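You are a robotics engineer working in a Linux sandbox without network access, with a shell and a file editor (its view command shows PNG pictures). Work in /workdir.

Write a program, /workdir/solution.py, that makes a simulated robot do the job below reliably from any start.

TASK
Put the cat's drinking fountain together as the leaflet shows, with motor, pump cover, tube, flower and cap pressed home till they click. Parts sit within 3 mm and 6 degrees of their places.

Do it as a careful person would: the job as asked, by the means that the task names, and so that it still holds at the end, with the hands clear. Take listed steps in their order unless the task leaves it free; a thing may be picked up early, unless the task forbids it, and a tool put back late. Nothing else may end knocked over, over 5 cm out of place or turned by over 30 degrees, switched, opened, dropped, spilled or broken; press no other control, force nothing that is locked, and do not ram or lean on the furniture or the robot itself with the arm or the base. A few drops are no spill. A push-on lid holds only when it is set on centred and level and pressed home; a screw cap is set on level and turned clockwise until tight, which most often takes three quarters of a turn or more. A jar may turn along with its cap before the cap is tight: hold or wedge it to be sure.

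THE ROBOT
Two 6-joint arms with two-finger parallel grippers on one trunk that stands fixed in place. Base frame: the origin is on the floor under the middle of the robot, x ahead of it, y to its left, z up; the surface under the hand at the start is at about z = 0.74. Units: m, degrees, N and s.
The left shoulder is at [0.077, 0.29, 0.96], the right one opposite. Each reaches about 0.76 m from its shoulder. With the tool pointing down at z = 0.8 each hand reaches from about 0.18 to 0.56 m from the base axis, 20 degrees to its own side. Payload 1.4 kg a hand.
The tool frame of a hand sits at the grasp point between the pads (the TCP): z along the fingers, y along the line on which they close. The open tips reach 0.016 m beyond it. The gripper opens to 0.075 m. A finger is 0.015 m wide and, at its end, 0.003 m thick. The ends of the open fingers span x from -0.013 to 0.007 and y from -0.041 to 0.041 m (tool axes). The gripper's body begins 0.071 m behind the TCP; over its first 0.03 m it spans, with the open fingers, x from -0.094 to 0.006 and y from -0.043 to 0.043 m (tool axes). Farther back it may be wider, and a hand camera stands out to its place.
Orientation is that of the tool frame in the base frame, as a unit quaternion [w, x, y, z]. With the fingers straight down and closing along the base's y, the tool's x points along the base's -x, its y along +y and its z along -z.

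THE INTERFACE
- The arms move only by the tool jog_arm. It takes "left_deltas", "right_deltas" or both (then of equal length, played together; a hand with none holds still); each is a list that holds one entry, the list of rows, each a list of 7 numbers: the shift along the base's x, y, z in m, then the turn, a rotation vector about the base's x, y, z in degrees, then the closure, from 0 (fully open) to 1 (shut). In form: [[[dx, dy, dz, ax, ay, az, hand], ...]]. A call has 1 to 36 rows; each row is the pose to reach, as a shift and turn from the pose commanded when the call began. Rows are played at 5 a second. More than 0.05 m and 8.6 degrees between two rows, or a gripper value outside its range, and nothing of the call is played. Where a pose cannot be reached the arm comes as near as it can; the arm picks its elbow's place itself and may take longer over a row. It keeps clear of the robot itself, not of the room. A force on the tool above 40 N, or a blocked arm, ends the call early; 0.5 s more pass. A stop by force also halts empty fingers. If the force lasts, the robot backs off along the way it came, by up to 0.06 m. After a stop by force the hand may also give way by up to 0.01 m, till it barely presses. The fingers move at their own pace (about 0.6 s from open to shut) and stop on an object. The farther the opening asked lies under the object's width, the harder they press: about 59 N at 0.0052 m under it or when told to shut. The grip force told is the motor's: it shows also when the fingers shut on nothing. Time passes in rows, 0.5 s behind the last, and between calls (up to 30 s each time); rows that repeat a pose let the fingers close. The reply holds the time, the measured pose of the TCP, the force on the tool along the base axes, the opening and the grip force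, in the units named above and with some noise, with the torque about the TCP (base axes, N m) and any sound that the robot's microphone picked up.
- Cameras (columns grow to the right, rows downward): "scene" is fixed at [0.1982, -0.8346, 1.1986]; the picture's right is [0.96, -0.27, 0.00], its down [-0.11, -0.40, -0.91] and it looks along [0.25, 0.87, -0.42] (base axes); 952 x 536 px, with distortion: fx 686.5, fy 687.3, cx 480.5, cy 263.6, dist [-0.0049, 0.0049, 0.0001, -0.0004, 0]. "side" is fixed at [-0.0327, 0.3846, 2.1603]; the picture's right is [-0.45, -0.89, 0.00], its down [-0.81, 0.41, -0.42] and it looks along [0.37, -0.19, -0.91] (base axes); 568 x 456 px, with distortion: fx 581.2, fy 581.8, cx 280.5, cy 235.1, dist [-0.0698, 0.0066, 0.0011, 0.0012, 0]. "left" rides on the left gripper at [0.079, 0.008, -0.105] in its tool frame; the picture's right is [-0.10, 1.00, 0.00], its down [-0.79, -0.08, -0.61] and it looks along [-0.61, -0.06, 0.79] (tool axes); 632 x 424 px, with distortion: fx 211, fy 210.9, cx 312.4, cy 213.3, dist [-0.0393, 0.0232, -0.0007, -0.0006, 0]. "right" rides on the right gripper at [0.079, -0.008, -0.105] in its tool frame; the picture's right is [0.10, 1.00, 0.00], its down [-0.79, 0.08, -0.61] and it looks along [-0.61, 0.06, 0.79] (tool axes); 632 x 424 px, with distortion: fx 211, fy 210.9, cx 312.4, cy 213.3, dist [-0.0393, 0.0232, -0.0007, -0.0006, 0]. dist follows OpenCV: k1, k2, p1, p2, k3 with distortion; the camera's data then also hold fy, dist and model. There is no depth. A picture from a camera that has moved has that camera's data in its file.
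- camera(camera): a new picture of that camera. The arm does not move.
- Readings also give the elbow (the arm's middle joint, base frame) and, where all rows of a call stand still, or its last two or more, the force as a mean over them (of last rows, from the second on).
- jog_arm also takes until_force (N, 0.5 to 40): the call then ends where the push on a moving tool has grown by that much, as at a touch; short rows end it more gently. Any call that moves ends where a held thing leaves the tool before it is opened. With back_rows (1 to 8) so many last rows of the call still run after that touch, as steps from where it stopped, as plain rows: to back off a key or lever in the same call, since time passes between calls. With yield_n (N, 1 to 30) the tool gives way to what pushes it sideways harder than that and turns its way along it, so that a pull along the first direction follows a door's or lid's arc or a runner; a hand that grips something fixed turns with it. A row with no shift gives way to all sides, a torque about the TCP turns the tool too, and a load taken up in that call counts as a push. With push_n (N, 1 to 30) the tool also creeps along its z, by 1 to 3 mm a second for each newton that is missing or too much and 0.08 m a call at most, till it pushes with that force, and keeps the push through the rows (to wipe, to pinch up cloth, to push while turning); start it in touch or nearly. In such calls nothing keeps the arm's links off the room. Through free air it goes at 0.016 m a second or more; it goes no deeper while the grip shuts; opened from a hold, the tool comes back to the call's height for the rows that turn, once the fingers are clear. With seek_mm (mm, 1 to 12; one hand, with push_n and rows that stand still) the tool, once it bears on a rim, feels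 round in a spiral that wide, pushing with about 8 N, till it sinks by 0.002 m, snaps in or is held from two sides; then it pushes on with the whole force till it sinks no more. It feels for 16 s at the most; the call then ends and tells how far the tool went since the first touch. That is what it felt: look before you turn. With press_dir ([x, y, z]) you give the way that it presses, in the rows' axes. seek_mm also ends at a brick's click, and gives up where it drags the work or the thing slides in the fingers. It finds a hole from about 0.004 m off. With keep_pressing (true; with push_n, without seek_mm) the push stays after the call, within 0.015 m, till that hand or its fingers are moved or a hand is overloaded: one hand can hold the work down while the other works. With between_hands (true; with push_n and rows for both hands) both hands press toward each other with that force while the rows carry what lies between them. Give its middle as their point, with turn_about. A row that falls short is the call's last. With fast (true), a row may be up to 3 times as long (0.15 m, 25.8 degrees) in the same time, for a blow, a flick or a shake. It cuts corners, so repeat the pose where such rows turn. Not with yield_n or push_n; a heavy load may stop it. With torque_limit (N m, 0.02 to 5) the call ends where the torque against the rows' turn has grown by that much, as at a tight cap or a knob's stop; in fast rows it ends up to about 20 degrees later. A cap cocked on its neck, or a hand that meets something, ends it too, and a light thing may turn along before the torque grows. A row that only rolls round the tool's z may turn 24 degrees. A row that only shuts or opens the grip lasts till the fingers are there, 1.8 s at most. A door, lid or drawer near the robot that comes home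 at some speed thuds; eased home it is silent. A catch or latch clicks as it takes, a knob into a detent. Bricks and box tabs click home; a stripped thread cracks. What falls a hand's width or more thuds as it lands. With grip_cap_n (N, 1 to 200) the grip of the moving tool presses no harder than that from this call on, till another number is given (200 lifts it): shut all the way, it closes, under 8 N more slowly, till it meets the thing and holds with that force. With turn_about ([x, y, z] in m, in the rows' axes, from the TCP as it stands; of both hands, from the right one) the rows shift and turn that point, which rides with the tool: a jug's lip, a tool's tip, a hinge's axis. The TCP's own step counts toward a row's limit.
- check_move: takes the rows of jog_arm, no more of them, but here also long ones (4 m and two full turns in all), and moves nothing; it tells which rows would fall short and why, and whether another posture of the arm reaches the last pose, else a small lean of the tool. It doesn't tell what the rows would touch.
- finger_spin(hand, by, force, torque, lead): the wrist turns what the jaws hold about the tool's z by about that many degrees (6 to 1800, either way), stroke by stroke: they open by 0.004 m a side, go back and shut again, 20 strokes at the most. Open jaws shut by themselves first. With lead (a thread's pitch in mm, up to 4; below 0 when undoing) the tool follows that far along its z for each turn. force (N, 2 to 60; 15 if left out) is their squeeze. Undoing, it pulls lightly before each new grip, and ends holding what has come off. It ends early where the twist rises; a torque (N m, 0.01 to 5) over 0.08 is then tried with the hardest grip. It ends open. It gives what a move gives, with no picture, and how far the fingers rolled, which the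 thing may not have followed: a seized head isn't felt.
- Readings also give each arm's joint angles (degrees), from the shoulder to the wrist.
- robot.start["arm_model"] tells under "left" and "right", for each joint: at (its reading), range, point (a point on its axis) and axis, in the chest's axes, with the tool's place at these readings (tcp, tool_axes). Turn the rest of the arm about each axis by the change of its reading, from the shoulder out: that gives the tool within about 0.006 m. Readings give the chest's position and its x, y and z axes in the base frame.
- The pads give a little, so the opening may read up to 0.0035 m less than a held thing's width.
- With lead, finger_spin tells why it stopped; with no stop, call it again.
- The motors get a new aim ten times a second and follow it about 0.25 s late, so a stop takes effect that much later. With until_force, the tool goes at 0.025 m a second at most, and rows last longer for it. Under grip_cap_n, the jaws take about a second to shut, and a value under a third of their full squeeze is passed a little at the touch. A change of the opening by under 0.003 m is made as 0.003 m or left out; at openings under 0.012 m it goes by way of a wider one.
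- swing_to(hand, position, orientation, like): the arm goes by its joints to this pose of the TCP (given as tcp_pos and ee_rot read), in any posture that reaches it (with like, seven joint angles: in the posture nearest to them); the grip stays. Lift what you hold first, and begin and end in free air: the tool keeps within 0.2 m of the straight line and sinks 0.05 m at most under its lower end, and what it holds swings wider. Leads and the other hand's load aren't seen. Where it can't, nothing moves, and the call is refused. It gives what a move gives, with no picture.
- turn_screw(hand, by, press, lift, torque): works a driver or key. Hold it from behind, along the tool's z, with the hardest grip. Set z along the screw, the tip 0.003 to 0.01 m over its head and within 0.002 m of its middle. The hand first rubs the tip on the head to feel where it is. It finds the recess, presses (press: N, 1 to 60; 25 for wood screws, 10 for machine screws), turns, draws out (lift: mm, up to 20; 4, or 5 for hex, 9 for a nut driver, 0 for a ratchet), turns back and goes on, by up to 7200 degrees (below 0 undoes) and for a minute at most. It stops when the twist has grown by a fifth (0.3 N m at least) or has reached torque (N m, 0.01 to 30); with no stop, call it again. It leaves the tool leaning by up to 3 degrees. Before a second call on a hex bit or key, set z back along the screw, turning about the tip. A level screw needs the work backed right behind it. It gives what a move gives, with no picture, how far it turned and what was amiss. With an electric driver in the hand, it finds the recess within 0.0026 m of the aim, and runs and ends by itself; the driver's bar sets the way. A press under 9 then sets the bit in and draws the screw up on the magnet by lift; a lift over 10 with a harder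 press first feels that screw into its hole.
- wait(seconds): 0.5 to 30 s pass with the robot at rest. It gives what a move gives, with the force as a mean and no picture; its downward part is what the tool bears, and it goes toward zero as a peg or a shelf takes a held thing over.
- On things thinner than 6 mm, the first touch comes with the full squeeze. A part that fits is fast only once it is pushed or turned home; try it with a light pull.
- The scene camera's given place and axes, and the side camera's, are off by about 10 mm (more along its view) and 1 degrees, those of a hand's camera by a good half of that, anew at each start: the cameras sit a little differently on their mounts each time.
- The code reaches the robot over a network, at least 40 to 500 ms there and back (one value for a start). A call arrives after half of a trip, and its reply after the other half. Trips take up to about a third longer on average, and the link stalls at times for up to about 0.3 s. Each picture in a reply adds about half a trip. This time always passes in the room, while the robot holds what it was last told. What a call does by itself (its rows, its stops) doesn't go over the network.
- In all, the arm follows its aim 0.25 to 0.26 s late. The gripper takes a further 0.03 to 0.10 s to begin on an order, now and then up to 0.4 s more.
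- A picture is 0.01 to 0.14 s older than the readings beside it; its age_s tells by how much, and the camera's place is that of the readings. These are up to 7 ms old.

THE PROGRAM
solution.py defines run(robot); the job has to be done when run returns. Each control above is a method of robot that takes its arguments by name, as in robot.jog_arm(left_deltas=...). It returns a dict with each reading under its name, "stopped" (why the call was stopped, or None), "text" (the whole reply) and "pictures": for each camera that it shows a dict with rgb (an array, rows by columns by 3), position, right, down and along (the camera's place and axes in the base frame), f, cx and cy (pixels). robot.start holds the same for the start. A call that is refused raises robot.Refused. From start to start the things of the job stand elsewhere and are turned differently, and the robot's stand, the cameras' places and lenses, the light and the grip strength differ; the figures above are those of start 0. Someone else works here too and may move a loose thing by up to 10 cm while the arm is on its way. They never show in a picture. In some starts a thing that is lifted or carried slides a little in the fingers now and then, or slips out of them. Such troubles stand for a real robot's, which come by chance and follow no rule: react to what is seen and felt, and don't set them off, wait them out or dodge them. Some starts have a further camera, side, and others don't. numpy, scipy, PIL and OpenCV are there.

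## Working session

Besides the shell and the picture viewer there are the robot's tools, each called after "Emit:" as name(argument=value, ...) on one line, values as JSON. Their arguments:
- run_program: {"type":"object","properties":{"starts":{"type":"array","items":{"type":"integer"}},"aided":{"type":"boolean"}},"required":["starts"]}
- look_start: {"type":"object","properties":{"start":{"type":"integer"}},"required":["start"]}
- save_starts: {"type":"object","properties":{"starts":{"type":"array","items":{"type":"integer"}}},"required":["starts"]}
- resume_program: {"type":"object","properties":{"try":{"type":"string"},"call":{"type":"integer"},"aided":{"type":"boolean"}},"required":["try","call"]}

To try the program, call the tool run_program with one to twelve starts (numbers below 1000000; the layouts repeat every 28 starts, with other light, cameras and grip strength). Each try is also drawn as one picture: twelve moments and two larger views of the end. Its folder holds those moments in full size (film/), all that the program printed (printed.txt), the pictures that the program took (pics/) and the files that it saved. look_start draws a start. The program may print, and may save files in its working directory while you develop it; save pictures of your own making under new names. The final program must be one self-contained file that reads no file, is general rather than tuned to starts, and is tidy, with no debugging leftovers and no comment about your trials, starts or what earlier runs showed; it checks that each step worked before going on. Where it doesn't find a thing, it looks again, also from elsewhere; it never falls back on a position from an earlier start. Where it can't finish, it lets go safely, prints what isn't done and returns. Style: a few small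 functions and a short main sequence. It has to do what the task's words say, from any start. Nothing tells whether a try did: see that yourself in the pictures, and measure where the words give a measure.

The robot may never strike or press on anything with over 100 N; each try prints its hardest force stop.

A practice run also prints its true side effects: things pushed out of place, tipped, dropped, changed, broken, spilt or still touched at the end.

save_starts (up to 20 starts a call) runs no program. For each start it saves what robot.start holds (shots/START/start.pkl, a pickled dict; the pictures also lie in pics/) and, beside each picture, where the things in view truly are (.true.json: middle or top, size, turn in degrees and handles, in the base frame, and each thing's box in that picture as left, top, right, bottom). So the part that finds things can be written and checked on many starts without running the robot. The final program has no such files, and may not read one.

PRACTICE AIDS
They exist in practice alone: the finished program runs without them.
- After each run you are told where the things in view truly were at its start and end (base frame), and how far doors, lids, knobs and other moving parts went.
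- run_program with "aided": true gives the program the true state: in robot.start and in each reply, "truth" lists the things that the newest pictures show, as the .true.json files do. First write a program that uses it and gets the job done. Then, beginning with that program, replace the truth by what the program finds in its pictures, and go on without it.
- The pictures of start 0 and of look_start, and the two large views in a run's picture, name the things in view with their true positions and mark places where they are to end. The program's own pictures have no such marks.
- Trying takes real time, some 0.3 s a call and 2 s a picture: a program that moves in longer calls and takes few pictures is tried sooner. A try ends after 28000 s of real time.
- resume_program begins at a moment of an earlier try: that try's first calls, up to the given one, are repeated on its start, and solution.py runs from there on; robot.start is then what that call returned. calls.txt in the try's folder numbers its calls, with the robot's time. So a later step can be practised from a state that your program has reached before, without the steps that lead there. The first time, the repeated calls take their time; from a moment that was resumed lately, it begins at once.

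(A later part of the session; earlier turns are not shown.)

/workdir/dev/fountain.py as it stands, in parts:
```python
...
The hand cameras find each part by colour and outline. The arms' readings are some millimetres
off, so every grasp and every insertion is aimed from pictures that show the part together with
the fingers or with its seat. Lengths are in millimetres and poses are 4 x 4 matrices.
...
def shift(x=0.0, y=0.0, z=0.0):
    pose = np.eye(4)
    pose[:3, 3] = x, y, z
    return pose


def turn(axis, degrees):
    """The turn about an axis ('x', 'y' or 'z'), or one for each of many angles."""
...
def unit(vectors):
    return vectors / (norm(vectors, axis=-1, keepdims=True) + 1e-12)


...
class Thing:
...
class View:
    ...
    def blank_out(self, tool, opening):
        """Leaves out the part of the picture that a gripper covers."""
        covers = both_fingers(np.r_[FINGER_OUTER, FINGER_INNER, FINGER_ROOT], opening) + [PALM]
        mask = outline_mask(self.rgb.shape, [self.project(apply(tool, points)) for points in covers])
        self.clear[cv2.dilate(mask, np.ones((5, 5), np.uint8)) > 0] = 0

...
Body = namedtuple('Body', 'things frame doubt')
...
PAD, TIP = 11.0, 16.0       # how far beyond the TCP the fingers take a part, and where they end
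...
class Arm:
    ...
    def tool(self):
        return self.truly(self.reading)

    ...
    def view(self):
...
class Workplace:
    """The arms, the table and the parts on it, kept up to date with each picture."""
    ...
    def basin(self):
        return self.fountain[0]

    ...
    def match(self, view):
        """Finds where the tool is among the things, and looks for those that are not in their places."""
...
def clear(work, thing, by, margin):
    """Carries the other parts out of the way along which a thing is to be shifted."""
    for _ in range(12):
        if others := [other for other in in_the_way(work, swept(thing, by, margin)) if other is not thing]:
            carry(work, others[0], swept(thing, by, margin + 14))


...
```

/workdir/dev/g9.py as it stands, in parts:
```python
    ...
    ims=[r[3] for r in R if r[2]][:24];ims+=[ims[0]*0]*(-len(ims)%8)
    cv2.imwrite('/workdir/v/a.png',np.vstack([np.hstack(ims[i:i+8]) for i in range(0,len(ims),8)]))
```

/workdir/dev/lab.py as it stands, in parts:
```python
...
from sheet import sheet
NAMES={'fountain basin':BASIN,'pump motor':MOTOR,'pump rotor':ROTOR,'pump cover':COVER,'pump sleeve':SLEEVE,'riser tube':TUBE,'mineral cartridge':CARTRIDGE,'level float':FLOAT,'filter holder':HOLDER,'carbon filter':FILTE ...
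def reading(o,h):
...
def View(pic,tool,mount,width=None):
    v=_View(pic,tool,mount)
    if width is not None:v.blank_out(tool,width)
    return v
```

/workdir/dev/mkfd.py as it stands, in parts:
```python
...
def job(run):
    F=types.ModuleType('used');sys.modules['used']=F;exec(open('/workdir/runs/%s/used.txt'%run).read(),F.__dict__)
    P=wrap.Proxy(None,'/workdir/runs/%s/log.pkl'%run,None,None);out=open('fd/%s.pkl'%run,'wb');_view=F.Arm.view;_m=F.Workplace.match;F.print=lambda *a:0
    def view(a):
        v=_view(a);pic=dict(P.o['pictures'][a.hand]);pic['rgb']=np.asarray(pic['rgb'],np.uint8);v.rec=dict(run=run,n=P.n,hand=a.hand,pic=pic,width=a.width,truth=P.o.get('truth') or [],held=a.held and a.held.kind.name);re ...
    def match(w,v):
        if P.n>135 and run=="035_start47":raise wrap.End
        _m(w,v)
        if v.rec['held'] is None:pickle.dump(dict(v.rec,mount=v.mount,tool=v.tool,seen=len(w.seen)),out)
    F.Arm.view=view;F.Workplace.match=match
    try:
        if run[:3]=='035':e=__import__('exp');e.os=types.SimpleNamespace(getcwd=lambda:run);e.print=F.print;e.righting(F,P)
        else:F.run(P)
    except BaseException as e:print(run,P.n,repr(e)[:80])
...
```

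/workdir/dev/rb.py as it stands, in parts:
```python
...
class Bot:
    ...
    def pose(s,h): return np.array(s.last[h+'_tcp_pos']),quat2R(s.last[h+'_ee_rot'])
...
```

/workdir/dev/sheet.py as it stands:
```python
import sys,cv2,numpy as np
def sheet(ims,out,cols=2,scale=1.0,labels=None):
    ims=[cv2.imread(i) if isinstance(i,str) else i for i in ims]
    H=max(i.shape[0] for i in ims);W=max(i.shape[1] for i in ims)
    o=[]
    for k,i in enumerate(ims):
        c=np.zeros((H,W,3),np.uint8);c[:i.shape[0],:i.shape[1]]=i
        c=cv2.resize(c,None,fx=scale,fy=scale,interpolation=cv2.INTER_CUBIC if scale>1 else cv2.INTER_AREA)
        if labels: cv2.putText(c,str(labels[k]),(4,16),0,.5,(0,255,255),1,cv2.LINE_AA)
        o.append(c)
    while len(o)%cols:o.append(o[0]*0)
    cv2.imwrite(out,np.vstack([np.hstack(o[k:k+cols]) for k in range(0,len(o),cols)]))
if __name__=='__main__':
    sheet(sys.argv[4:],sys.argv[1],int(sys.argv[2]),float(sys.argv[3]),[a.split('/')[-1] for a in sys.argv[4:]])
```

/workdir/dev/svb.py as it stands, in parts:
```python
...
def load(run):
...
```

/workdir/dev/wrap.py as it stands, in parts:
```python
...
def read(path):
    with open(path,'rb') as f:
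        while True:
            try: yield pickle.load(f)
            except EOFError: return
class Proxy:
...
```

```bash
cd /workdir/dev; cat sv2.py | head -40; echo ----; cat same.py; echo ---; cat mv.py; echo ---; cat ed.py; ls
```

```text
# replays the survey of logged runs
from lab import *
import wrap
from multiprocessing import Pool
def job(f):
    P=wrap.Proxy(None,f,None,None);w=F.Workplace(P);tk=F.Workplace.take_in;S={}
    def take(s,found,**k):S['f']=found;tk(s,found,**k)
    F.Workplace.take_in=take
    try:F.survey(w)
    except BaseException as e:return f,repr(e)
    finally:F.Workplace.take_in=tk
    q={t:sum(s.quality**2 for s in g) for t in (0,94) for g in choose([s for s in S['f'] if s.thing.kind is TUBE and s.thing.tilt==t],[TUBE],least=0)}
    return f.split('/')[-2],[k.name for k in w.missing()],[t.tilt for t in w.loose if t.kind is TUBE],{k:round(float(v),2) for k,v in q.items()}
if __name__=='__main__':
    for r in Pool(2).imap(job,sorted(glob.glob('/workdir/runs/02[6-9]*/log.pkl'))):print(*r)
----
# replays logged runs and tells whether the program would make the same calls
from lab import *
import wrap
from multiprocessing import Pool
def job(run):
    class P(wrap.Proxy):
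        def __getattr__(s,name):
            def call(**kw):
                s.n+=1;e=next(s.old,None)
                if e is None or e[0]!=name or set(kw)!=set(e[1]):raise wrap.End('differs at %d'%s.n)
                for k in kw:
                    if k.endswith('deltas') and (np.shape(kw[k])!=np.shape(e[1][k]) or abs(np.array(kw[k])-e[1][k]).max()>2e-4):raise wrap.End('rows differ at %d'%s.n)
                return e[2]
            return call
    p=P(None,'/workdir/runs/%s/log.pkl'%run,None,None)
    try:F.run(p)
    except wrap.End as e:return run,str(e)
    return run,'same',p.n
if __name__=='__main__':
    for r in Pool(2).imap(job,sys.argv[1:]):print(*r)
---
# when things that are not held move: mv.py RUN
import sys,wrap,numpy as np,re
run=sys.argv[1];last={};T=open('../runs/%s/trace.txt'%run).read().split('\n')
for n,(name,kw,o) in enumerate(wrap.read('/workdir/runs/%s/log.pkl'%run)):
    for u in o.get('truth') or []:
        if 'carbon' in u['name'] or u['name'] not in wrap.NAMES:continue
        c=1000*np.array(u['centre']);k=u['name']
        if k in last:
            m,c0,t0=last[k];held=min(np.linalg.norm(1000*np.array(L[h+'_tcp_pos'])-c) for h in('left','right'))<45 if 'left_tcp_pos' not in o else min(np.linalg.norm(1000*np.array(o[h+'_tcp_pos'])-c) for h in('left','right'))<45
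            if (np.linalg.norm(c-c0)>3 or abs(u['tilt']-t0)>8) and c[2]<775 and c0[2]<775 and not held:print(k,m,'->',n,c0,c,t0,u['tilt'])
        last[k]=(n,c,u['tilt'])
    if 'left_tcp_pos' in o:L=o
---
def sub(f,a,b,all=False):
    f='/workdir/src/'+[n for n in __import__('os').listdir('/workdir/src') if n.startswith(f+'_')][0]
    s=open(f).read();assert a in s,(f,a);assert all or s.count(a)==1,(f,a,s.count(a));open(f,'w').write(s.replace(a,b))
def put(f,start,end,new):
    """replaces from the line starting with start up to (not including) end"""
    f='/workdir/src/'+[n for n in __import__('os').listdir('/workdir/src') if n.startswith(f+'_')][0]
    s=open(f).read();i=s.index(start);j=s.index(end,i+1) if end else len(s);open(f,'w').write(s[:i]+new+s[j:])
__pycache__
aa.py
ba.pkl
ba.py
ba_im.pkl
baapply.py
c1.py
c2.py
c3.py
c4.py
c5.py
c6.py
c7.py
cam0.pkl
cam1.pkl
cam10.pkl
cam11.pkl
cam2.pkl
cam3.pkl
cam4.pkl
cam5.pkl
cam6.pkl
cam7.pkl
cam8.pkl
cam9.pkl
cl.py
cmd.pkl
col.pkl
cr.py
cr2.py
cr3.py
cs.py
d1.py
d2.py
ds
dsl.py
e1.pkl
e1.py
e2.pkl
e2.py
e3.pkl
e4.pkl
e5.pkl
e6.pkl
e7.pkl
ed.py
el.py
ev.pkl
ev.py
exp.py
f1.py
fd
fdl.py
ff.py
ff2.py
fing.pkl
fountain.py
g1.pkl
g1.py
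g2.py
g3.py
g5.pkl
g5.py
g6.py
g7.py
g8.py
g9.py
hd.py
hd2.py
k2.py
kin.py
kp.pkl
kp.py
kp2.py
kp3.py
kp4.py
lab.py
lf.py
lg.py
lint.py
m1.py
mkds.py
mkfd.py
mo.py
mo2.py
mo3.py
mock.py
mock.txt
mod.py
ms.pkl
ms.py
ms2.py
mv.py
o1.txt
o2.txt
oor.py
p
p.out
pr.py
pr2.py
pr3.py
pr4.py
pr5.py
pr6.py
pr7.py
pr8.py
press.pkl
probe7.py
probe8.py
prof.pkl
prof.py
prof2.py
q
rb.py
rect.py
replay.py
s0.pkl
s1.pkl
s10.pkl
s11.pkl
s2.pkl
s3.pkl
s4.pkl
s5.pkl
s6.pkl
s7.pkl
s8.pkl
s9.pkl
same.py
sh2.py
sh3.py
sh4.py
sh5.py
sheet.py
show.py
sl.py
st.py
stub.py
sv.py
sv2.py
svb.py
t1.py
t10.py
t11.py
t12.py
t13.py
t14.py
t15.py
t2.py
t3.py
t4.py
t5.py
t6.py
t7.py
t8.py
t9.py
tf.py
tj.py
tj2.py
tj_012_start12.pkl
tj_012_start17.pkl
tl.py
tm.py
tm2.py
tz.py
vis.py
w1.py
w2.py
w3.pkl
w3.py
w4.py
watch.pkl
wrap.py
```

```bash
cd /workdir/dev; cat > pic.py <<'E'
# pic.py RUN call call ... : the pictures of these calls, side by side
import sys,numpy as np,cv2,wrap
want=list(map(int,sys.argv[2:]));ims=[]
for n,(name,kw,o) in enumerate(wrap.read('/workdir/runs/%s/log.pkl'%sys.argv[1])):
    if n in want and name=='camera':
        im=np.ascontiguousarray(o['pictures'][kw['camera']]['rgb'][...,::-1]);cv2.putText(im,str(n),(5,20),0,.7,(0,255,255),2);ims.append(im)
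    if n>max(want):break
ims+=[0*ims[0]]*(len(ims)%2)
cv2.imwrite('/workdir/v/a.png',np.vstack([np.hstack(ims[i:i+2]) for i in range(0,len(ims),2)]))
E
timeout 200 env PYTHONPATH=.:$PYTHONPATH python pic.py 036_start117 291 294 298 305 357 359
```

```text
(no output)
```

View /workdir/v/a.png

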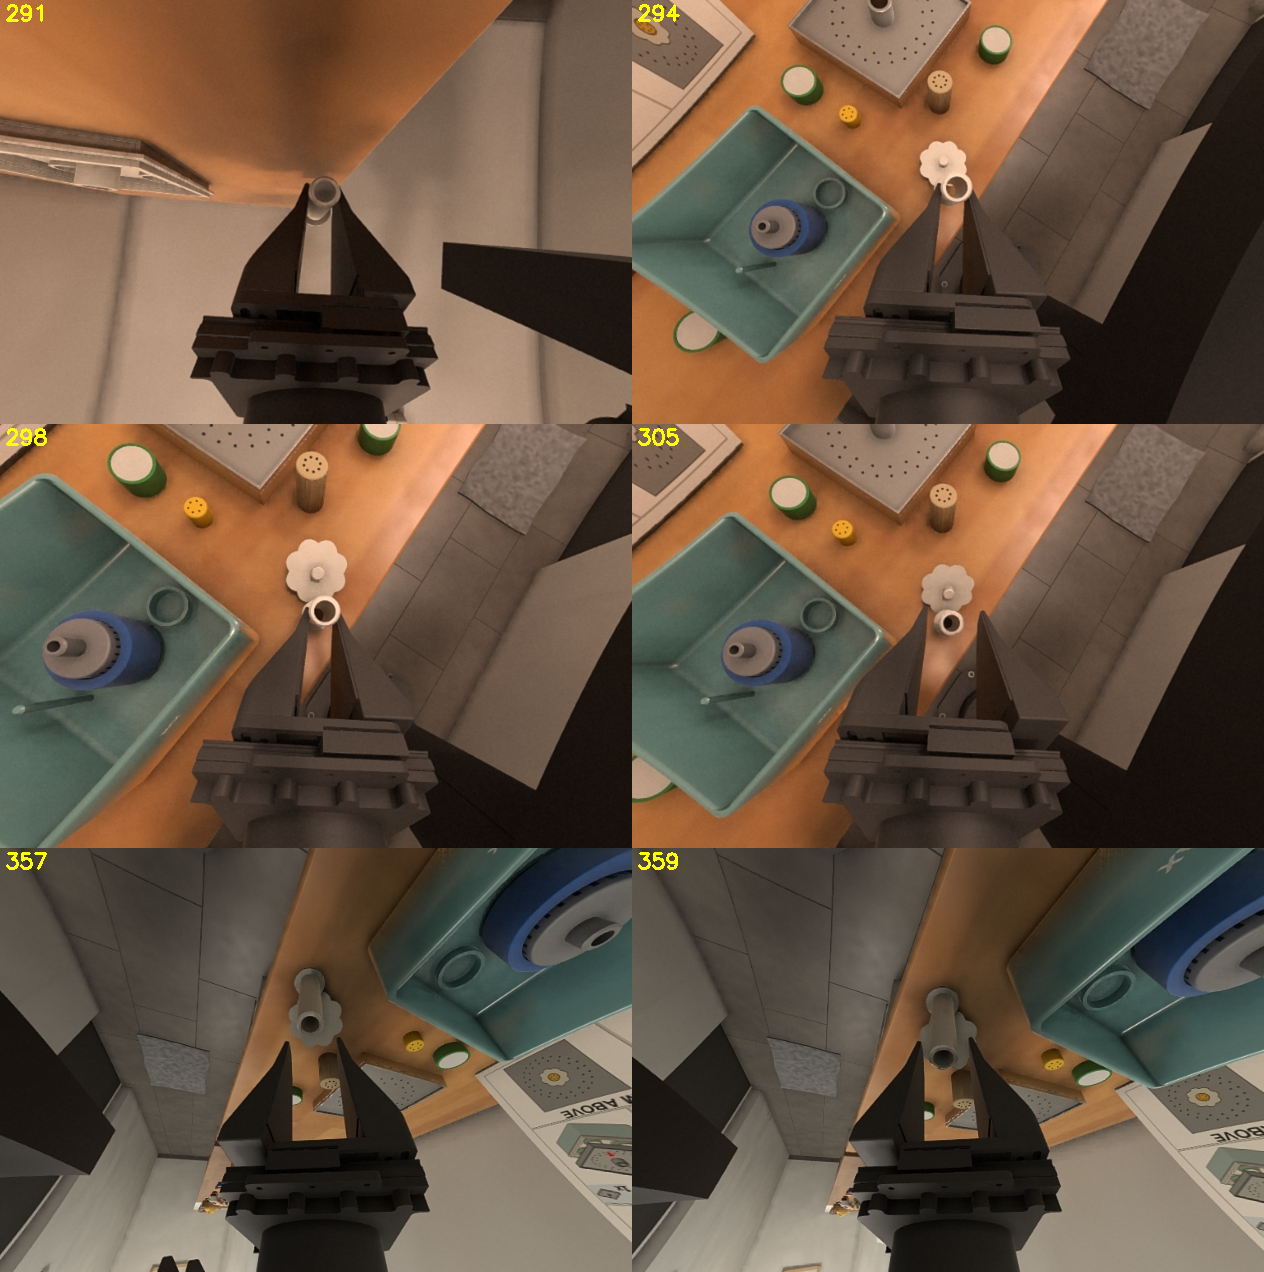

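```bash
cd /workdir/dev; cat > hs.py <<'E'
import re,glob,collections,numpy as np
S=collections.defaultdict(list)
for f in sorted(glob.glob('/workdir/runs/0[23]*/trace.txt')):
    run=f.split('/')[-2]
    if run<'026' or run[:3] in('032','033','035'):continue
    kind=ph=None;last=None
    for l in open(f):
        m=re.match(r'#(\d+) (PICK)\s+\w+ ([a-z ]+)\[',l)
        if m:kind=m[3];ph='pick'
        m=re.match(r'#(\d+) (PUT_DOWN|ENTER|SINK|LET_GO)',l)
        if m:ph=m[2]
        m=re.match(r'#(\d+)   look .*held ([\d.]+) relerr \[(.*?)\] foot (\S+) tilt ([\d.]+)/(\d+)',l)
        if m:
            sh=float(m[2]);dt=float(m[5])-float(m[6]);S[kind].append(sh)
            if (sh<.5 and kind not in('dish',)) or abs(dt)>4.5:
                if (kind,ph)!=last:print(run,m[1],kind,ph,sh,m[3].split(),m[5],m[6])
                last=kind,ph
for k,v in S.items():print(k,len(v),np.percentile(v,[0,1,5,50]).round(2))
E
timeout 100 python hs.py | cut -c1-150 | tail -80
```

```text
027_start49 536 cartridge ENTER 0.0 ['0.1', '-1.9', '-2.1'] 0.4 2
027_start49 542 cartridge SINK 0.0 ['-0.2', '-2.3', '-1.2'] 0.5 3
027_start49 701 float SINK 0.0 ['-0.3', '2.1', '-0.9'] 0.5 2
027_start55 290 tube PUT_DOWN 0.46 ['0.9', '-5.7', '1.2'] 3.9 13
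027_start55 414 cartridge SINK 0.0 ['-1.5', '-1.7', '-1.7'] 5.7 2
027_start55 734 filter pick 0.28 ['1.', '-0.5', '-2.2'] 1.7 0
028_start56 664 filter pick 0.32 ['4.6', '1.1', '-2.3'] 0.9 0
028_start58 388 cartridge PUT_DOWN 0.9 ['1.1', '-0.4', '-0.7'] 0.9 177
028_start58 413 cartridge pick 0.91 ['-0.1', '0.6', '0.3'] 0.5 179
028_start58 415 cartridge ENTER 0.9 ['-0.2', '0.1', '0.4'] 0.7 179
028_start58 432 cartridge SINK 0.96 ['0.2', '1.4', '-1.7'] 0.5 178
028_start58 730 filter pick 0.22 ['4.2', '-5.8', '-3.4'] 1.5 0
028_start58 823 flower SINK 0.24 ['0.', '-1.2', '-0.2'] 0.6 16
028_start58 950 flower LET_GO 0.45 ['-1.1', '-2.', '0.4'] 0.4 15
028_start62 86 motor ENTER 0.4 ['0.2', '0.4', '-0.7'] 0.7 1
028_start62 241 tube PUT_DOWN 0.46 ['0.7', '-0.', '3.6'] 0.9 1
028_start62 457 float SINK 0.0 ['-0.8', '-2.2', '-1.6'] 0.5 0
028_start62 672 filter pick 0.11 ['1.', '-1.7', '-1.'] 1.1 0
028_start62 729 filter ENTER 0.28 ['1.3', '-0.8', '0.4'] 0.3 1
028_start63 42 filter PUT_DOWN 0.65 ['0.3', '3.5', '-2.'] 0.4 6
028_start63 411 float SINK 0.0 ['-0.', '-3.7', '-2.1'] 0.6 1
028_start67 143 motor ENTER 0.43 ['-0.4', '0.6', '-0.8'] 1.3 1
028_start67 274 sleeve ENTER 0.49 ['-2.', '0.2', '-0.4'] 1.5 2
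028_start67 315 sleeve SINK 0.49 ['-1.3', '0.9', '2.1'] 0.7 1
028_start67 337 tube PUT_DOWN 0.83 ['0.3', '2.5', '2.4'] 0.2 5
028_start69 246 tube PUT_DOWN 0.21 ['-0.1', '2.6', '2.'] 0.5 12
028_start71 89 motor ENTER 0.34 ['-1.3', '0.4', '-0.5'] 0.9 1
028_start71 781 cap pick 0.35 ['5.', '-5.', '-1.1'] 7.0 0
028_start71 783 cap ENTER 0.71 ['1.4', '0.4', '-0.8'] 0.1 7
028_start71 796 cap SINK 0.73 ['1.8', '-0.3', '-0.4'] 0.4 7
028_start73 64 motor ENTER 0.43 ['0.2', '-0.6', '-0.8'] 0.1 0
029_start75 322 cartridge SINK 0.63 ['-2.', '0.8', '1.2'] 0.4 5
029_start75 387 float SINK 0.0 ['0.8', '-0.6', '1.1'] 5.6 1
029_start76 158 motor ENTER 0.49 ['0.5', '-0.1', '-0.2'] 0.3 0
029_start76 874 flower SINK 0.43 ['0.5', '-0.2', '-0.7'] 6.6 14
029_start78 118 motor ENTER 0.49 ['-1.2', '0.3', '0.9'] 0.2 1
029_start78 425 float pick 0.88 ['-2.7', '1.8', '-1.8'] 0.9 180
029_start78 427 float PUT_DOWN 0.78 ['0.6', '2.4', '-1.'] 0.9 174
029_start78 452 float pick 0.72 ['0.2', '2.3', '-0.6'] 0.4 180
029_start78 454 float ENTER 0.7 ['-0.4', '2.1', '1.'] 0.7 179
029_start78 476 float SINK 0.91 ['-0.5', '0.4', '-0.8'] 5.0 179
029_start79 216 sleeve ENTER 0.26 ['-3.9', '3.', '-3.5'] 1.8 4
029_start79 236 sleeve SINK 0.23 ['-3.9', '5.9', '-2.4'] 2.0 1
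029_start79 479 filter holder pick 0.19 ['-5.6', '-3.', '-16.'] 1.1 0
029_start80 480 float SINK 0.0 ['0.4', '0.6', '0.'] 1.1 1
029_start80 844 flower SINK 0.56 ['1.', '0.6', '-0.2'] 0.4 8
029_start82 135 motor ENTER 0.49 ['-0.', '-0.1', '0.3'] 0.7 1
029_start82 604 cartridge SINK 0.67 ['0.5', '-0.1', '0.4'] 6.8 2
029_start82 620 cartridge LET_GO 0.69 ['-0.3', '-4.1', '-0.1'] 0.8 7
029_start82 654 cartridge ENTER 0.43 ['0.2', '-3.1', '-1.7'] 0.2 2
029_start82 681 cartridge SINK 0.48 ['-0.8', '-3.6', '-0.9'] 0.4 5
029_start82 885 float SINK 0.0 ['0.7', '1.4', '-0.5'] 0.5 2
030_start63 216 rotor PUT_DOWN 0.74 ['-101.8', '-194.6', '-48.7'] 71.7 0
034_start55 223 tube LET_GO 0.95 ['-3.4', '-8.1', '-32.'] 0.5 82
034_start55 363 cartridge SINK 0.77 ['-1.1', '-3.3', '0.3'] 0.8 7
034_start58 600 filter pick 0.42 ['0.4', '-3.5', '-1.1'] 1.0 0
034_start62 90 motor ENTER 0.46 ['-0.1', '-0.3', '-1.2'] 0.2 0
034_start62 423 float SINK 0.0 ['-0.4', '-1.6', '-1.2'] 0.4 1
036_start116 622 filter pick 0.29 ['3.', '-2.6', '-1.3'] 1.4 0
036_start117 294 tube PUT_DOWN 0.17 ['4.4', '-7.9', '-0.5'] 0.8 11
036_start122 107 motor ENTER 0.49 ['0.1', '-0.3', '-0.8'] 0.3 1
036_start122 433 cartridge SINK 0.0 ['0.7', '1.9', '-1.2'] 0.1 0
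036_start122 599 filter pick 0.31 ['1.1', '-3.9', '-1.4'] 1.3 0
036_start122 718 filter SINK 0.44 ['1.1', '-3.2', '-1.6'] 6.0 8
036_start122 835 filter pick 0.18 ['-3.5', '-1.', '0.4'] 1.0 1
036_start124 446 filter ENTER 0.69 ['1.6', '1.4', '-1.5'] 0.5 6
036_start125 183 sleeve ENTER 0.36 ['1.3', '-1.6', '-1.8'] 0.5 1
036_start127 120 rotor pick 0.31 ['0.4', '-1.5', '-0.9'] 0.6 0
filter 1199 [0.11 0.54 0.67 0.82]
motor 345 [0.34 0.4  0.46 0.71]
rotor 325 [0.31 0.51 0.58 0.77]
pump cover 289 [0.51 0.55 0.58 0.71]
sleeve 322 [0.19 0.25 0.56 0.84]
tube 529 [0.13 0.42 0.72 0.82]
cartridge 653 [0.   0.   0.   0.87]
float 363 [0.   0.   0.68 0.91]
filter holder 53 [0.19 0.25 0.64 0.89]
dish 97 [0.38 0.41 0.6  0.8 ]
flower 354 [0.24 0.28 0.38 0.83]
cap 287 [0.35 0.55 0.66 0.9 ]
```

```bash
cd /workdir/dev; ./q 036_start116 618 630 150; echo; ./q 036_start122 595 604 150; echo;  ./q 036_start122 832 840 150; echo; ./q 036_start127 116 126 150; echo; ./q 027_start55 284 305 150; echo; ./q 028_start69 240 262 150
```

```text
#618 l steer [590.6 158.8 764.1] L[-0.2 0.9 -0.8] F 0.9 w 58.2 
#619 @l [0.1 0.5 0. 0.1 -0. -0.] basi 77/97
#620 l set_fingers [590.2 159.5 763.2] L[0.2 0.7 0.2] F -0.2 w 40.5 
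#621 l pick [588.9 159.5 781.] L[1.5 0.7 2.3] F -0.7 w 40.5 e[3.2 -2.8 2.5] f16.6/19 t0.6/0
#622 @l [0.1 -0. -1.1 0.1 -0.1 0.] h0.29 e[3. -2.6 -1.3] f20.4/19 t1.4/0 basi 186/89
#622 INSERT left [38. -38. 62.]
#622 ENTER left [38. -38. 62.]
#623 l travel [509.4 16.5 909.4] L[-1.3 0.7 2.2] F -0.8 w 40.5 e[3.7 -2.6 -0.8] f149.9/149 t0.2/2
#624 @l [0.4 -0.6 0.8 0.3 -0. 0.] h0.73 e[3. -2.5 -1.7] f150.8/149 t0.3/2 basi 1293/81
#625 l steer [504.3 15.5 842.9] L[2. 0.6 -1.6] F 0.5 w 40.5 e[3.5 -1.1 -1.4] f83.5/82 t0.5/1
#626 l steer [505.8 16. 841.1] L[2.4 0.7 -1.5] F 0.1 w 40.5 e[3. -1.6 -1.6] f81.7/79 t0.3/2
#627 @l [0.2 0.3 -0.7 0.1 0.1 0.] h0.79 e[2.7 -2.3 -0.8] f81.0/79 t0.3/2 basi 1046/80
#628 l steer [506. 16.5 830.8] L[2.7 -0.1 -2.4] F 0.2 w 40.5 e[2.7 -2.6 -0.2] f71.4/70 t0.3/2
#629 l steer [507.7 15.9 830.] L[1.4 -0.4 -2.6] F -0.6 w 40.5 e[2. -3.9 -1.4] f70.5/69 t0.2/1
#630 l steer [506.2 14.5 829.6] L[1.5 0.8 -2.3] F -0.1 w 40.5 e[3.6 -1.6 -1.] f70.2/69 t0.5/1

#595 r steer [563.2 -194.1 763.2] L[-0.7 -0. 0.6] F 0.3 w 58.0 
#596 @r [-0.1 0.2 0.7 0.2 0. -0.] basi 265/90 filt 114/68
#597 r set_fingers [562.8 -194. 763.4] L[-0.4 0.1 1.1] F -0.3 w 40.7 
#598 r pick [562.2 -193.8 782.3] L[0.2 -0.1 2.2] F -0.7 w 40.7 e[1.3 -3.9 1.7] f18.3/20 t0.3/0
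#599 @r [0. -0.2 -1.1 0. 0. -0.1] h0.31 e[1.1 -3.9 -1.4] f21.4/20 t1.3/0 basi 378/85
#599 INSERT right [38. -38. 62.]
#599 ENTER right [38. -38. 62.]
#600 r travel [470.5 5.3 910.9] L[-0.3 -0.3 0.7] F -0.6 w 40.7 e[218.2 -192.4 -152.2] f151.2/0 t0.4/0
#601 @r [-0.4 -1.5 -1.8 0. -0.3 0.1] h0.65 e[3.4 1.7 -0.5] f149.5/149 t0.6/1 basi 1074/96 filt 12/67
#602 r steer [469.7 8.7 839.6] L[1. 0.1 1.8] F 0.0 w 40.7 e[2.8 0.8 -0.9] f80.0/79 t0.7/1
#603 @r [0.3 -0.7 -0.1 -0.1 -0.1 -0.] h0.70 e[2.2 2.2 -0.9] f79.9/79 t0.7/1 basi 930/89
#604 r steer [471. 9.2 831.6] L[0.3 0.4 0.1] F 0.8 w 40.7 e[2.2 2. 0.] f72.0/72 t0.5/1

#832 @r [-0.1 0.2 -0.5 0.1 0.1 0.] 
#833 r set_fingers [687.7 -181.7 766.1] L[-0.9 0.2 -1.7] F 0.3 w 40.3 
#834 r pick [686.5 -182.3 781.6] L[0.4 0.8 2.8] F -1.5 w 40.3 e[-3.7 -0.7 -4.7] f18.9/14 t0.1/1
#835 @r [0. 0.2 0.2 0.1 0. 0.] h0.18 e[-3.5 -1. 0.4] f13.7/14 t1.0/1 
#835 INSERT right [38. 38. 62.]
#835 ENTER right [38. 38. 62.]
#836 r travel [540.5 -1.5 919.5] L[2.5 0.8 1.1] F -0.9 w 40.3 e[-2. -4.7 -0.5] f151.6/152 t0.3/0
#837 @r [0.1 -0.9 -1.2 -0.2 0.1 0.] h0.66 e[-2.2 -2.5 0.8] f150.4/152 t0.6/1 basi 1079/91
#838 r steer [543.3 -1.6 851.5] L[-1.2 1.1 -1.6] F 0.7 w 40.3 e[-2.9 -2.3 1.6] f83.5/86 t0.6/1
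#839 r steer [542. -1. 847.6] L[-1. 1.5 0.8] F -0.8 w 40.3 e[-2.6 -4. 1.5] f79.7/81 t0.3/1
#840 @r [-0.1 -0.4 0.7 -0.4 0.2 0.] h0.68 e[-2.3 -3. 0.7] f80.4/81 t0.4/1 basi 1076/76

#116 l steer [623.4 102.2 777.3] L[-0.9 0.4 -1.2] F 0.7 w 38.9 
#117 @l [-0.2 0.1 0.1 -0.1 -0.1 -0.] basi 9/100
#118 l set_fingers [623.6 102.6 776.1] L[-1.2 0.1 0.1] F 0.3 w 21.8 
#119 l pick [622.4 103.1 793.6] L[-0.1 -0.4 2.6] F -1.1 w 21.8 e[0.3 -1.6 3.] f16.2/19 t0.4/0
#120 @l [-0.3 0.5 -0.8 -0.1 -0.2 -0.] h0.31 e[0.4 -1.5 -0.9] f20.1/19 t0.6/0 basi 15/100
#120 INSERT left [0. 0. 20.5]
#120 ENTER left [0. -0. 20.5]
#121 l travel [465.2 -20.7 833.4] L[-0.7 -0.3 0.1] F 0.1 w 21.8 e[2.4 2. -1.4] f60.6/59 t0.5/1
#122 @l [1.7 3.3 -0.9 0.1 -0. 0.2] h0.97 e[-0.3 -0.8 -0.4] f59.6/59 t0.1/1 basi 487/79
#123 l steer [464.1 -19.8 853.] L[-0.6 0. 1.8] F -0.8 w 21.8 e[-0.5 -1.3 -1.] f80.1/79 t0.2/1
#124 @l [0.1 0.7 -0.1 -0.2 -0. 0.1] h0.93 e[-0.4 -1.3 -0.9] f80.1/79 t0.5/1 basi 498/77
#125 l steer [462.4 -19.8 817.8] L[0.7 0.5 -1.3] F 0.4 w 21.8 e[0.3 -0.5 0.1] f45.0/45 t0.5/1
#126 l steer [463.1 -19.7 814.4] L[1.2 0.9 -1.1] F -0.1 w 21.8 e[-0.4 -1.6 -0.5] f41.6/41 t0.5/1

#284 l steer [403.4 545.3 759.1] L[0.4 0.4 -0.9] F 0.8 w 34.3 
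#285 @l [-0.1 0.6 0.3 0.2 -0.1 0.] basi 63/79
#286 l set_fingers [402.9 546.1 758.7] L[0.8 0.2 -0.1] F 0.5 w 16.7 
#287 l pick [401.7 546.5 777.1] L[2. -0.3 1.6] F -1.3 w 16.7 e[0.4 -2.7 -0.5] f32.1/12 t94.1/94
#288 @l [0.3 0. -0.8 0.1 -0.1 0.] h0.92 e[-0.2 -2.4 0.4] f30.8/12 t93.6/94 basi 106/73
#288 PUT_DOWN left [344. 340. 740.]
#289 l travel [344.4 348. 861.] L[1.4 1.4 0.8] F 0.8 w 16.7 e[-0.6 -6.8 2.] f55.7/56 t0.6/13
#290 @l [-0.9 1.4 3.7 -0.2 -0.1 -0.1] h0.46 e[0.9 -5.7 1.2] f56.5/56 t3.9/13 basi 690/91
#291 l steer [344.9 350.9 835.] L[-0.7 -1.7 -1.] F 1.1 w 16.7 e[0.5 -5.4 1.4] f26.3/26 t1.4/10
#292 l steer [344.3 349.4 833.4] L[-1.1 -2. -0.5] F -1.2 w 16.7 e[1.1 -5.7 1.2] f24.5/25 t0.1/9
#293 @l [0.2 -0.6 -1. -0. -0. 0.] h0.48 e[0.8 -1.5 -0.6] f26.7/25 t7.9/9 basi 642/89
#294 l steer [344.2 348.1 832.] L[-1.2 -1.8 -0.] F -0.6 w 16.7 e[0.9 -2. -0.] f24.7/24 t1.7/3
#295 @l [0. -0.2 -0.6 -0. -0. -0.] h0.86 e[0.9 -1.5 -0.1] f24.8/24 t2.0/3 basi 621/87
#296 l steer [343.6 348.9 813.9] L[-0.6 -2.4 -0.9] F 0.4 w 16.7 e[0.8 -1.4 -0.3] f7.0/7 t0.3/1
#297 @l [0.2 0.3 0.8 0. -0.1 0.] h0.90 e[0.6 -1.8 -1.5] f8.1/7 t0.6/1 basi 525/82
#297 SINK left 0.0 3
#298 l bear [344.4 347.7 810.7] L[-1.2 -0.8 -1.] F 0.8 w 16.7 e[1.1 -1.3 -1.5] f4.1/3 t0.5/1
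#299 l bear [344.9 347.9 807.8] L[-1.8 -1. -0.6] F 0.7 w 16.7 e[0.5 -1.5 -1.6] f1.2/0 t0.5/1
#300 l bear [344.6 348. 807.4] L[-1.4 -1.1 -2.7] F 3.0 w 16.7 e[0.9 -2.5 -1.3] f0.9/0 t0.9/1
#301 l bear [344.9 346.7 807.2] L[-1.6 0.3 -4.9] F 5.3 w 16.7 e[0.6 -0.9 -1.1] f0.7/0 t1.4/2
#302 l bear [344. 346.2 807.8] L[-0.7 0.8 -2.6] F 0.1 w 16.7 e[0.5 -1.4 -1.8] f1.4/0 t1.5/2
#302 RELEASE left 34
#303 l set_fingers [344. 346.9 806.5] L[-0.8 -0. -1.4] F -0.4 w 33.7 e[0.4 -3.3 -0.4] f0.0/0 t1.0/0
#304 l release [344.1 346.6 843.8] L[-0.9 0.3 -0.7] F -1.1 w 33.7 
#305 @l [-0.2 0.2 -0.9 -0. -0.1 -0.] basi 637/92
#305 NEXT_MOVE tube[344.1 335.9 778.] None
#305 plan left lean 10 r 284 joints [-6. 13. 131. 22. 90. -7.] to [0. 0. 54.] True
#305 PICK left tube[344.1 335.9 778.] [-0. -1.9 66.8]

#240 @r [-0.3 0.1 -0.1 -0.2 0.1 0.1] hold 469/46
#241 r set_fingers [419.2 217.9 757.8] L[-1.1 -0.6 -0.2] F 0.9 w 16.9 
#242 r pick [419.3 216.7 774.5] L[-1.2 0.6 3.2] F -0.9 w 16.9 e[-2.4 -1.9 -0.5] f30.6/11 t93.6/94
#243 @r [0.6 0.4 0.5 -0.2 0.1 0.] h0.87 e[-2.4 -1.8 0.1] f31.1/12 t93.7/94 hold 635/53
#243 PUT_DOWN right [344. -332. 740.]
#245 r travel [343. -340.6 863.4] L[-0.3 1.1 0.5] F 0.2 w 16.6 e[1.9 6.8 5.1] f57.7/61 t0.1/12
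#246 @r [2.5 0.3 3.2 -0.3 -1.2 -0.1] h0.21 e[-0.1 2.6 2.] f60.7/61 t0.5/12 basi 312/80
#247 r steer [345.3 -339. 830.9] L[-1.3 -1.1 0.] F 0.6 w 16.6 e[0.3 1.5 2.8] f25.0/26 t0.1/11
#248 @r [0.1 -1.2 0.6 -0.2 -0.7 -0.2] h0.27 e[-0.1 2.6 2.5] f25.3/26 t1.0/11 basi 110/60
#249 r steer [343.8 -339.8 812.2] L[-1. -1.2 0.1] F 0.5 w 16.6 e[-0.4 3.3 2.8] f6.0/7 t0.7/11
#250 @r [-0.3 0. -0.1 -0. -0.6 0.] h0.40 e[0.3 1.6 3.] f5.8/7 t1.8/11 basi 57/100
#250 SINK right 0.0 3
#251 r sink [343.8 -339.7 809.3] L[-1.3 -1.3 0.] F 0.7 w 16.6 e[1. 0.4 2.8] f3.0/4 t1.8/11
#252 r sink [343.7 -339.8 806.7] L[-1.2 -1.2 0.1] F 0.6 w 16.6 e[0.1 0.5 2.4] f0.4/1 t1.9/11
#253 r sink [343.6 -339.6 805.2] L[-1.1 -1.4 -0.8] F 3.1 w 16.6 e[0.3 1.3 2.9] f-1.1/0 t1.9/11
#254 r sink [343.8 -339. 804.8] L[-1.3 -2. -2.9] F 6.0 w 16.6 e[1.1 0.6 3.3] f-1.5/0 t2.1/11
#255 r unload [343.6 -338.7 805.2] L[-1.1 -2.3 0.] F -1.0 w 16.6 e[0.2 0.3 2.9] f-1.1/0 t2.1/11
#255 RELEASE right 34
#256 r set_fingers [343.9 -339.3 804.9] L[-1.4 -1.7 0.3] F -0.3 w 33.8 e[1. 9. 1.2] f-1.4/0 t1.9/0
#257 r release [343.4 -340. 841.5] L[-0.9 -1. 1.8] F -1.0 w 33.8 
#258 @r [0.2 -0.7 -0.2 -0.1 -0.3 0.2] basi 150/63
#258 NEXT_MOVE tube[344.7 -321. 778.] None
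#258 plan right lean 10 r 284 joints [-3. 16. 129. 26. 90. -2.] to [0. 0. 54.] True
#258 PICK right tube[344.7 -321. 778.] [0. 1.9 66.8]
#259 r travel [342.8 -320.6 853.4] L[-0.9 -1.4 1.2] F -0.4 w 33.8 
#260 r set_fingers [342.8 -320.6 853.4] L[0. 0. 0.] F -0.3 w 33.8 
#261 @r [-3.7 -0. 1. 0.2 -0.2 -0.1] basi 524/94
#262 r steer [344. -320.6 832.7] L[-0.8 -0.7 -0.8] F 0.8 w 33.8 
```

```bash
cd /workdir/dev; cat lab.py | head -30; cat > mkhd.py <<'E'
# collects the looks at held parts that matched poorly (and some others), from logged runs, with the program each used
import sys,os,types,pickle,glob,numpy as np,wrap,io,contextlib
from multiprocessing import Pool
def job(run):
    F=types.ModuleType('old');sys.modules['old']=F;exec(compile(open('/workdir/runs/%s/used.txt'%run).read(),'old','exec'),F.__dict__)
    P=wrap.Proxy(None,'/workdir/runs/%s/log.pkl'%run,None,None);out=[];mh=F.Workplace.match_held;ft=F.fit;first=[]
    def fit(view,bodies,*a,**k):
        r=ft(view,bodies,*a,**k);first.append(r);return r
    F.fit=fit
    def match_held(w,view,pushed):
        arm=view.arm;t=arm.held;first.clear()
        rec=dict(run=run,n=P.n,pic=P.o['pictures'][arm.hand],tool=view.tool.copy(),mount=view.mount,width=arm.width,grip=arm.grip.copy(),kind=t.kind.name,pushed=pushed,
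                 others=[(o.kind.name,o.pose.copy()) for o in w.things if o is not t],basin=w.basin.middle)
        mh(w,view,pushed);share=first[0][t].share
        c=[u for u in P.truth if wrap.NAMES.get(u['name'])==t.kind.name];b=[u for u in P.truth if u['name']=='fountain basin']
        if c and b and (share<.56 or t.kind.name=='tube' and P.n%3==0):
            u=min(c,key=lambda u:np.linalg.norm(1000*np.array(u['centre'])-t.middle));rec.update(true=u,tb=b[0]['centre'],share=share,after=arm.grip.copy());out.append(rec)
    F.Workplace.match_held=match_held
    try:
        with contextlib.redirect_stdout(io.StringIO()):F.run(P)
    except BaseException as e:print(run,repr(e)[:80])
    pickle.dump(out,open('/workdir/dev/hd/%s.pkl'%run,'wb'));return run,len(out)
if __name__=='__main__':
    os.makedirs('hd',exist_ok=True)
    for r in Pool(2,maxtasksperchild=1).imap(job,sys.argv[1:]):print(*r,flush=True)
E
timeout 570 env PYTHONPATH=.:$PYTHONPATH python mkhd.py 027_start55 028_start69 028_start67 028_start58 029_start76 029_start79 028_start71 036_start122 036_start116 036_start125 029_start82 2>&1 | tail -30
```

```text
# offline helpers
import sys,glob,pickle,types,os
os.environ.setdefault('OMP_NUM_THREADS','1');os.environ.setdefault('OPENBLAS_NUM_THREADS','1')
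import numpy as np,cv2
np.set_printoptions(precision=1,suppress=True,linewidth=200)
def build():
    src=''.join(open(f).read() for f in sorted(glob.glob('/workdir/src/[a-z]_*.py')))
    open('/workdir/dev/fountain.py','w').write(src);return src
build()
import fountain as F
from fountain import *
from sheet import sheet
NAMES={'fountain basin':BASIN,'pump motor':MOTOR,'pump rotor':ROTOR,'pump cover':COVER,'pump sleeve':SLEEVE,'riser tube':TUBE,'mineral cartridge':CARTRIDGE,'level float':FLOAT,'filter holder':HOLDER,'carbon filter':FILTER,'drinking dish':DISH,'flower spout':FLOWER,'bubbler cap':CAP}
def reading(o,h):
    q=o[h+'_ee_rot'];T=shift(*1000*np.array(o[h+'_tcp_pos']));T[:3,:3]=Rotation.from_quat(q,scalar_first=True).as_matrix();return T
def true_things(truth):
    out=[]
    for t in truth:
        k=NAMES.get(t['name'])
        if k is None: continue
        c=1000*np.array(t['centre'])
        if t['tilt']>45: P=shift(*c)@turn('z',t['yaw'])@turn('y',t['tilt'])@shift(0,0,-k.height/2)
        else: P=shift(c[0],c[1],1000*t['foot_top_z'][0])@turn('z',t['yaw'])
        out.append(Thing(k,P))
    return out
def shots(name):
    """(hand, picture, reading, opening, truth, tag, reply)"""
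    L=pickle.load(open('/workdir/dev/'+name+'.pkl','rb'));out=[]
    for e in L:
        o=e['o']
027_start55 9
028_start69 7
028_start67 21
028_start58 32
029_start76 13
029_start79 15
028_start71 12
036_start122 10
036_start122 End('replay ends at 1065: jog_arm')
036_start116 11
036_start125 4
```

```bash
cd /workdir/dev; sed -i "s#log.pkl'%run,None,None)#log.pkl'%run,310 if run=='036_start117' else None,None)#" mkhd.py; timeout 200 env PYTHONPATH=.:$PYTHONPATH python mkhd.py 036_start117 2>&1 | tail -3
cat > hd3.py <<'E'
from lab import *
import time
KIND={k.name:k for k in NAMES.values()}
def setup(r):
    view=View(r['pic'],r['tool'],r['mount']);view.blank_out(r['tool'],r['width'])
    thing=Thing(KIND[r['kind']],r['tool']@r['grip']);view.arm=types.SimpleNamespace(held=thing,grip=r['grip'].copy())
    w=types.SimpleNamespace(things=[Thing(KIND[k],p) for k,p in r['others']]+[thing]);return view,thing,w
def tilt(p):return np.degrees(np.arccos(np.clip(p[2,2],-1,1)))
def scan(r):
    view,thing,w=setup(r);arm=view.arm
    frame, closing = view.tool @ shift(z=PAD), view.tool[:3, 1]
    axis = unit(np.cross(np.cross(closing, (view.tool @ arm.grip)[:3, 2]), closing))
    frame[:3, :3] = np.c_[np.cross(closing, axis), closing, axis]
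    out=[]
    for sw in range(-20,21,5):
        thing.pose = frame @ turn('y', sw) @ inv(frame) @ view.tool @ arm.grip
        m=fit(view,[Body([thing],frame,(1 if thing.kind.square else .04,.5,1.4,.7,2,2))],w.things)[thing]
        out.append('%2d/%-2d'%(100*m.share,tilt(thing.pose)))
    return out,m.count
if __name__=='__main__':
    for f in sorted(glob.glob('hd/*.pkl')):
        last=None
        for r in pickle.load(open(f,'rb')):
            if r['share']<.56 and r['share']>0 and r['kind'] not in('dish','filter holder') and ((r['kind'],r['true']['tilt']//3)!=last or r['kind']=='tube'):
                o,c=scan(r);print(r['run'][:3],r['run'][9:],r['n'],r['kind'][:6],'true',r['true']['tilt'],'n',c,*o);last=r['kind'],r['true']['tilt']//3
E
timeout 300 env PYTHONPATH=.:$PYTHONPATH python hd3.py
```

```text
036_start117 End('upto')
036_start117 5
027 55 83 motor true 2 n 123 31/22 47/7  52/6  66/5  53/1  58/3  54/7  48/12 57/18
027 55 290 tube true 13 n 36 24/20 19/15 18/11 13/6  46/3  45/7  71/10 67/16 49/18
027 55 293 tube true 9 n 43 17/19 12/14 23/8  39/2  48/1  82/7  90/8  42/14 22/20
027 55 734 filter true 0 n 104 32/19 32/14 37/9  24/2  26/0  36/4  26/8  18/15 17/19
028 58 128 motor true 0 n 81 37/19 39/13 59/2  57/1  54/0  43/3  36/8  33/17 37/19
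028 58 730 filter true 0 n 105 26/18 31/12 36/7  28/3  25/1  61/4  39/9  35/10 20/20
028 58 823 flower true 16 n 52 25/20 23/14 22/10 21/6  11/0  25/4  25/11 31/14 37/17
028 58 836 flower true 18 n 49 24/19 23/15 32/9  26/5  26/0  35/5  27/11 38/16 47/18
028 58 871 flower true 17 n 50 31/19 28/15 29/10 30/5  27/0  34/5  28/12 40/15 28/19
028 58 1013 flower true 5 n 54 26/19 27/14 36/9  30/4  31/1  46/4  23/7  26/13 27/19
028 67 143 motor true 1 n 83 22/19 20/14 41/6  45/3  42/1  36/1  35/9  24/15 24/19
028 67 178 rotor true 0 n 97 30/19 37/14 41/9  47/3  54/0  45/2  34/9  32/15 33/19
028 67 190 rotor true 3 n 93 35/18 41/13 51/8  50/4  51/0  46/5  39/9  28/14 25/20
028 67 236 pump c true 1 n 99 31/17 36/13 38/8  55/2  54/0  49/4  55/8  45/13 32/19
028 67 274 sleeve true 2 n 145 14/18 16/10 21/8  19/7  49/1  46/3  41/5  25/14 23/17
028 67 276 sleeve true 3 n 148 14/19 20/10 48/3  49/2  50/2  45/2  34/7  23/9  13/18
028 67 278 sleeve true 1 n 149 10/20 14/14 46/1  48/1  49/0  49/0  36/8  33/9  25/13
028 69 246 tube true 12 n 80  6/20  5/16  6/9  14/4  20/0  40/8  75/11 56/12 12/15
028 69 248 tube true 11 n 81  9/20  3/15 21/10 12/3  26/0  42/7  83/11 55/11 24/13
028 69 250 tube true 11 n 83  6/19  4/14 21/9  12/3  40/1  32/9  92/11 40/11 15/13
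028 71 89 motor true 1 n 80 27/20 25/15 30/5  36/2  34/0  30/2  18/8  22/16 24/17
028 71 166 pump c true 1 n 97 33/17 32/10 35/8  51/2  54/1  48/1  34/9  21/14 20/20
028 71 603 filter true 1 n 47 24/20 34/14 18/8  60/1  55/0  43/5  42/7  22/13 16/19
028 71 781 cap true 0 n 27 59/20 46/15 42/10 36/5  34/0  56/5  66/9  52/13 21/20
029 76 158 motor true 0 n 81 29/19 29/14 40/5  44/1  48/0  41/3  33/8  30/17 33/19
029 76 874 flower true 14 n 58 43/19 44/15 26/10 34/5  36/1  38/6  43/9  37/13 34/16
029 76 890 flower true 11 n 62 36/20 19/14 29/8  34/4  35/1  48/4  47/8  59/12 33/20
029 79 84 motor true 1 n 83 24/19 30/13 50/5  53/3  54/0  57/2  27/9  28/15 35/19
029 79 216 sleeve true 4 n 146 28/22 26/20 14/9  16/3  25/1  24/2  23/9  24/14 22/19
029 79 219 sleeve true 6 n 143 26/23 18/15 13/8  26/2  25/0  29/4  15/10 20/15 19/20
029 79 236 sleeve true 1 n 70 17/18 20/15 22/11  4/4  23/2  24/4  25/9  24/14 18/19
036 116 64 motor true 0 n 80 22/19 28/14 49/5  49/3  53/0  47/1  22/8  21/15 28/19
036 116 622 filter true 0 n 100 29/18 35/14 27/9  24/5  28/0  19/6  14/10 17/15 11/19
036 117 294 tube true 11 n 80 28/19 39/12 42/10 38/9  17/0  10/4   8/10 53/14 13/19
036 117 296 tube true 11 n 80 33/19 31/14 27/10 24/8  14/0  16/3   7/11 45/15 18/19
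036 117 298 tube true 11 n 68 29/20 23/13 24/10 26/7  13/0  14/3  10/11 55/15 16/18
036 122 107 motor true 1 n 77 24/19 24/14 46/5  53/2  49/0  45/2  24/9  28/15 25/18
036 122 599 filter true 0 n 103 27/19 33/14 38/9  49/4  31/0  41/4  21/8  19/15 19/19
036 122 718 filter true 8 n 91 55/18 66/14 84/6  86/5  44/0  48/3  42/5  38/11 27/17
036 122 835 filter true 1 n 62 22/20 22/12 27/10 23/8  18/2  26/6  45/16 44/17 16/19
036 125 115 rotor true 0 n 88 30/18 29/13 37/7  50/3  50/0  52/5  54/9  47/12 30/19
036 125 183 sleeve true 1 n 145 21/15 36/11 33/8  38/3  36/0  35/5  28/9  25/15 29/19
```

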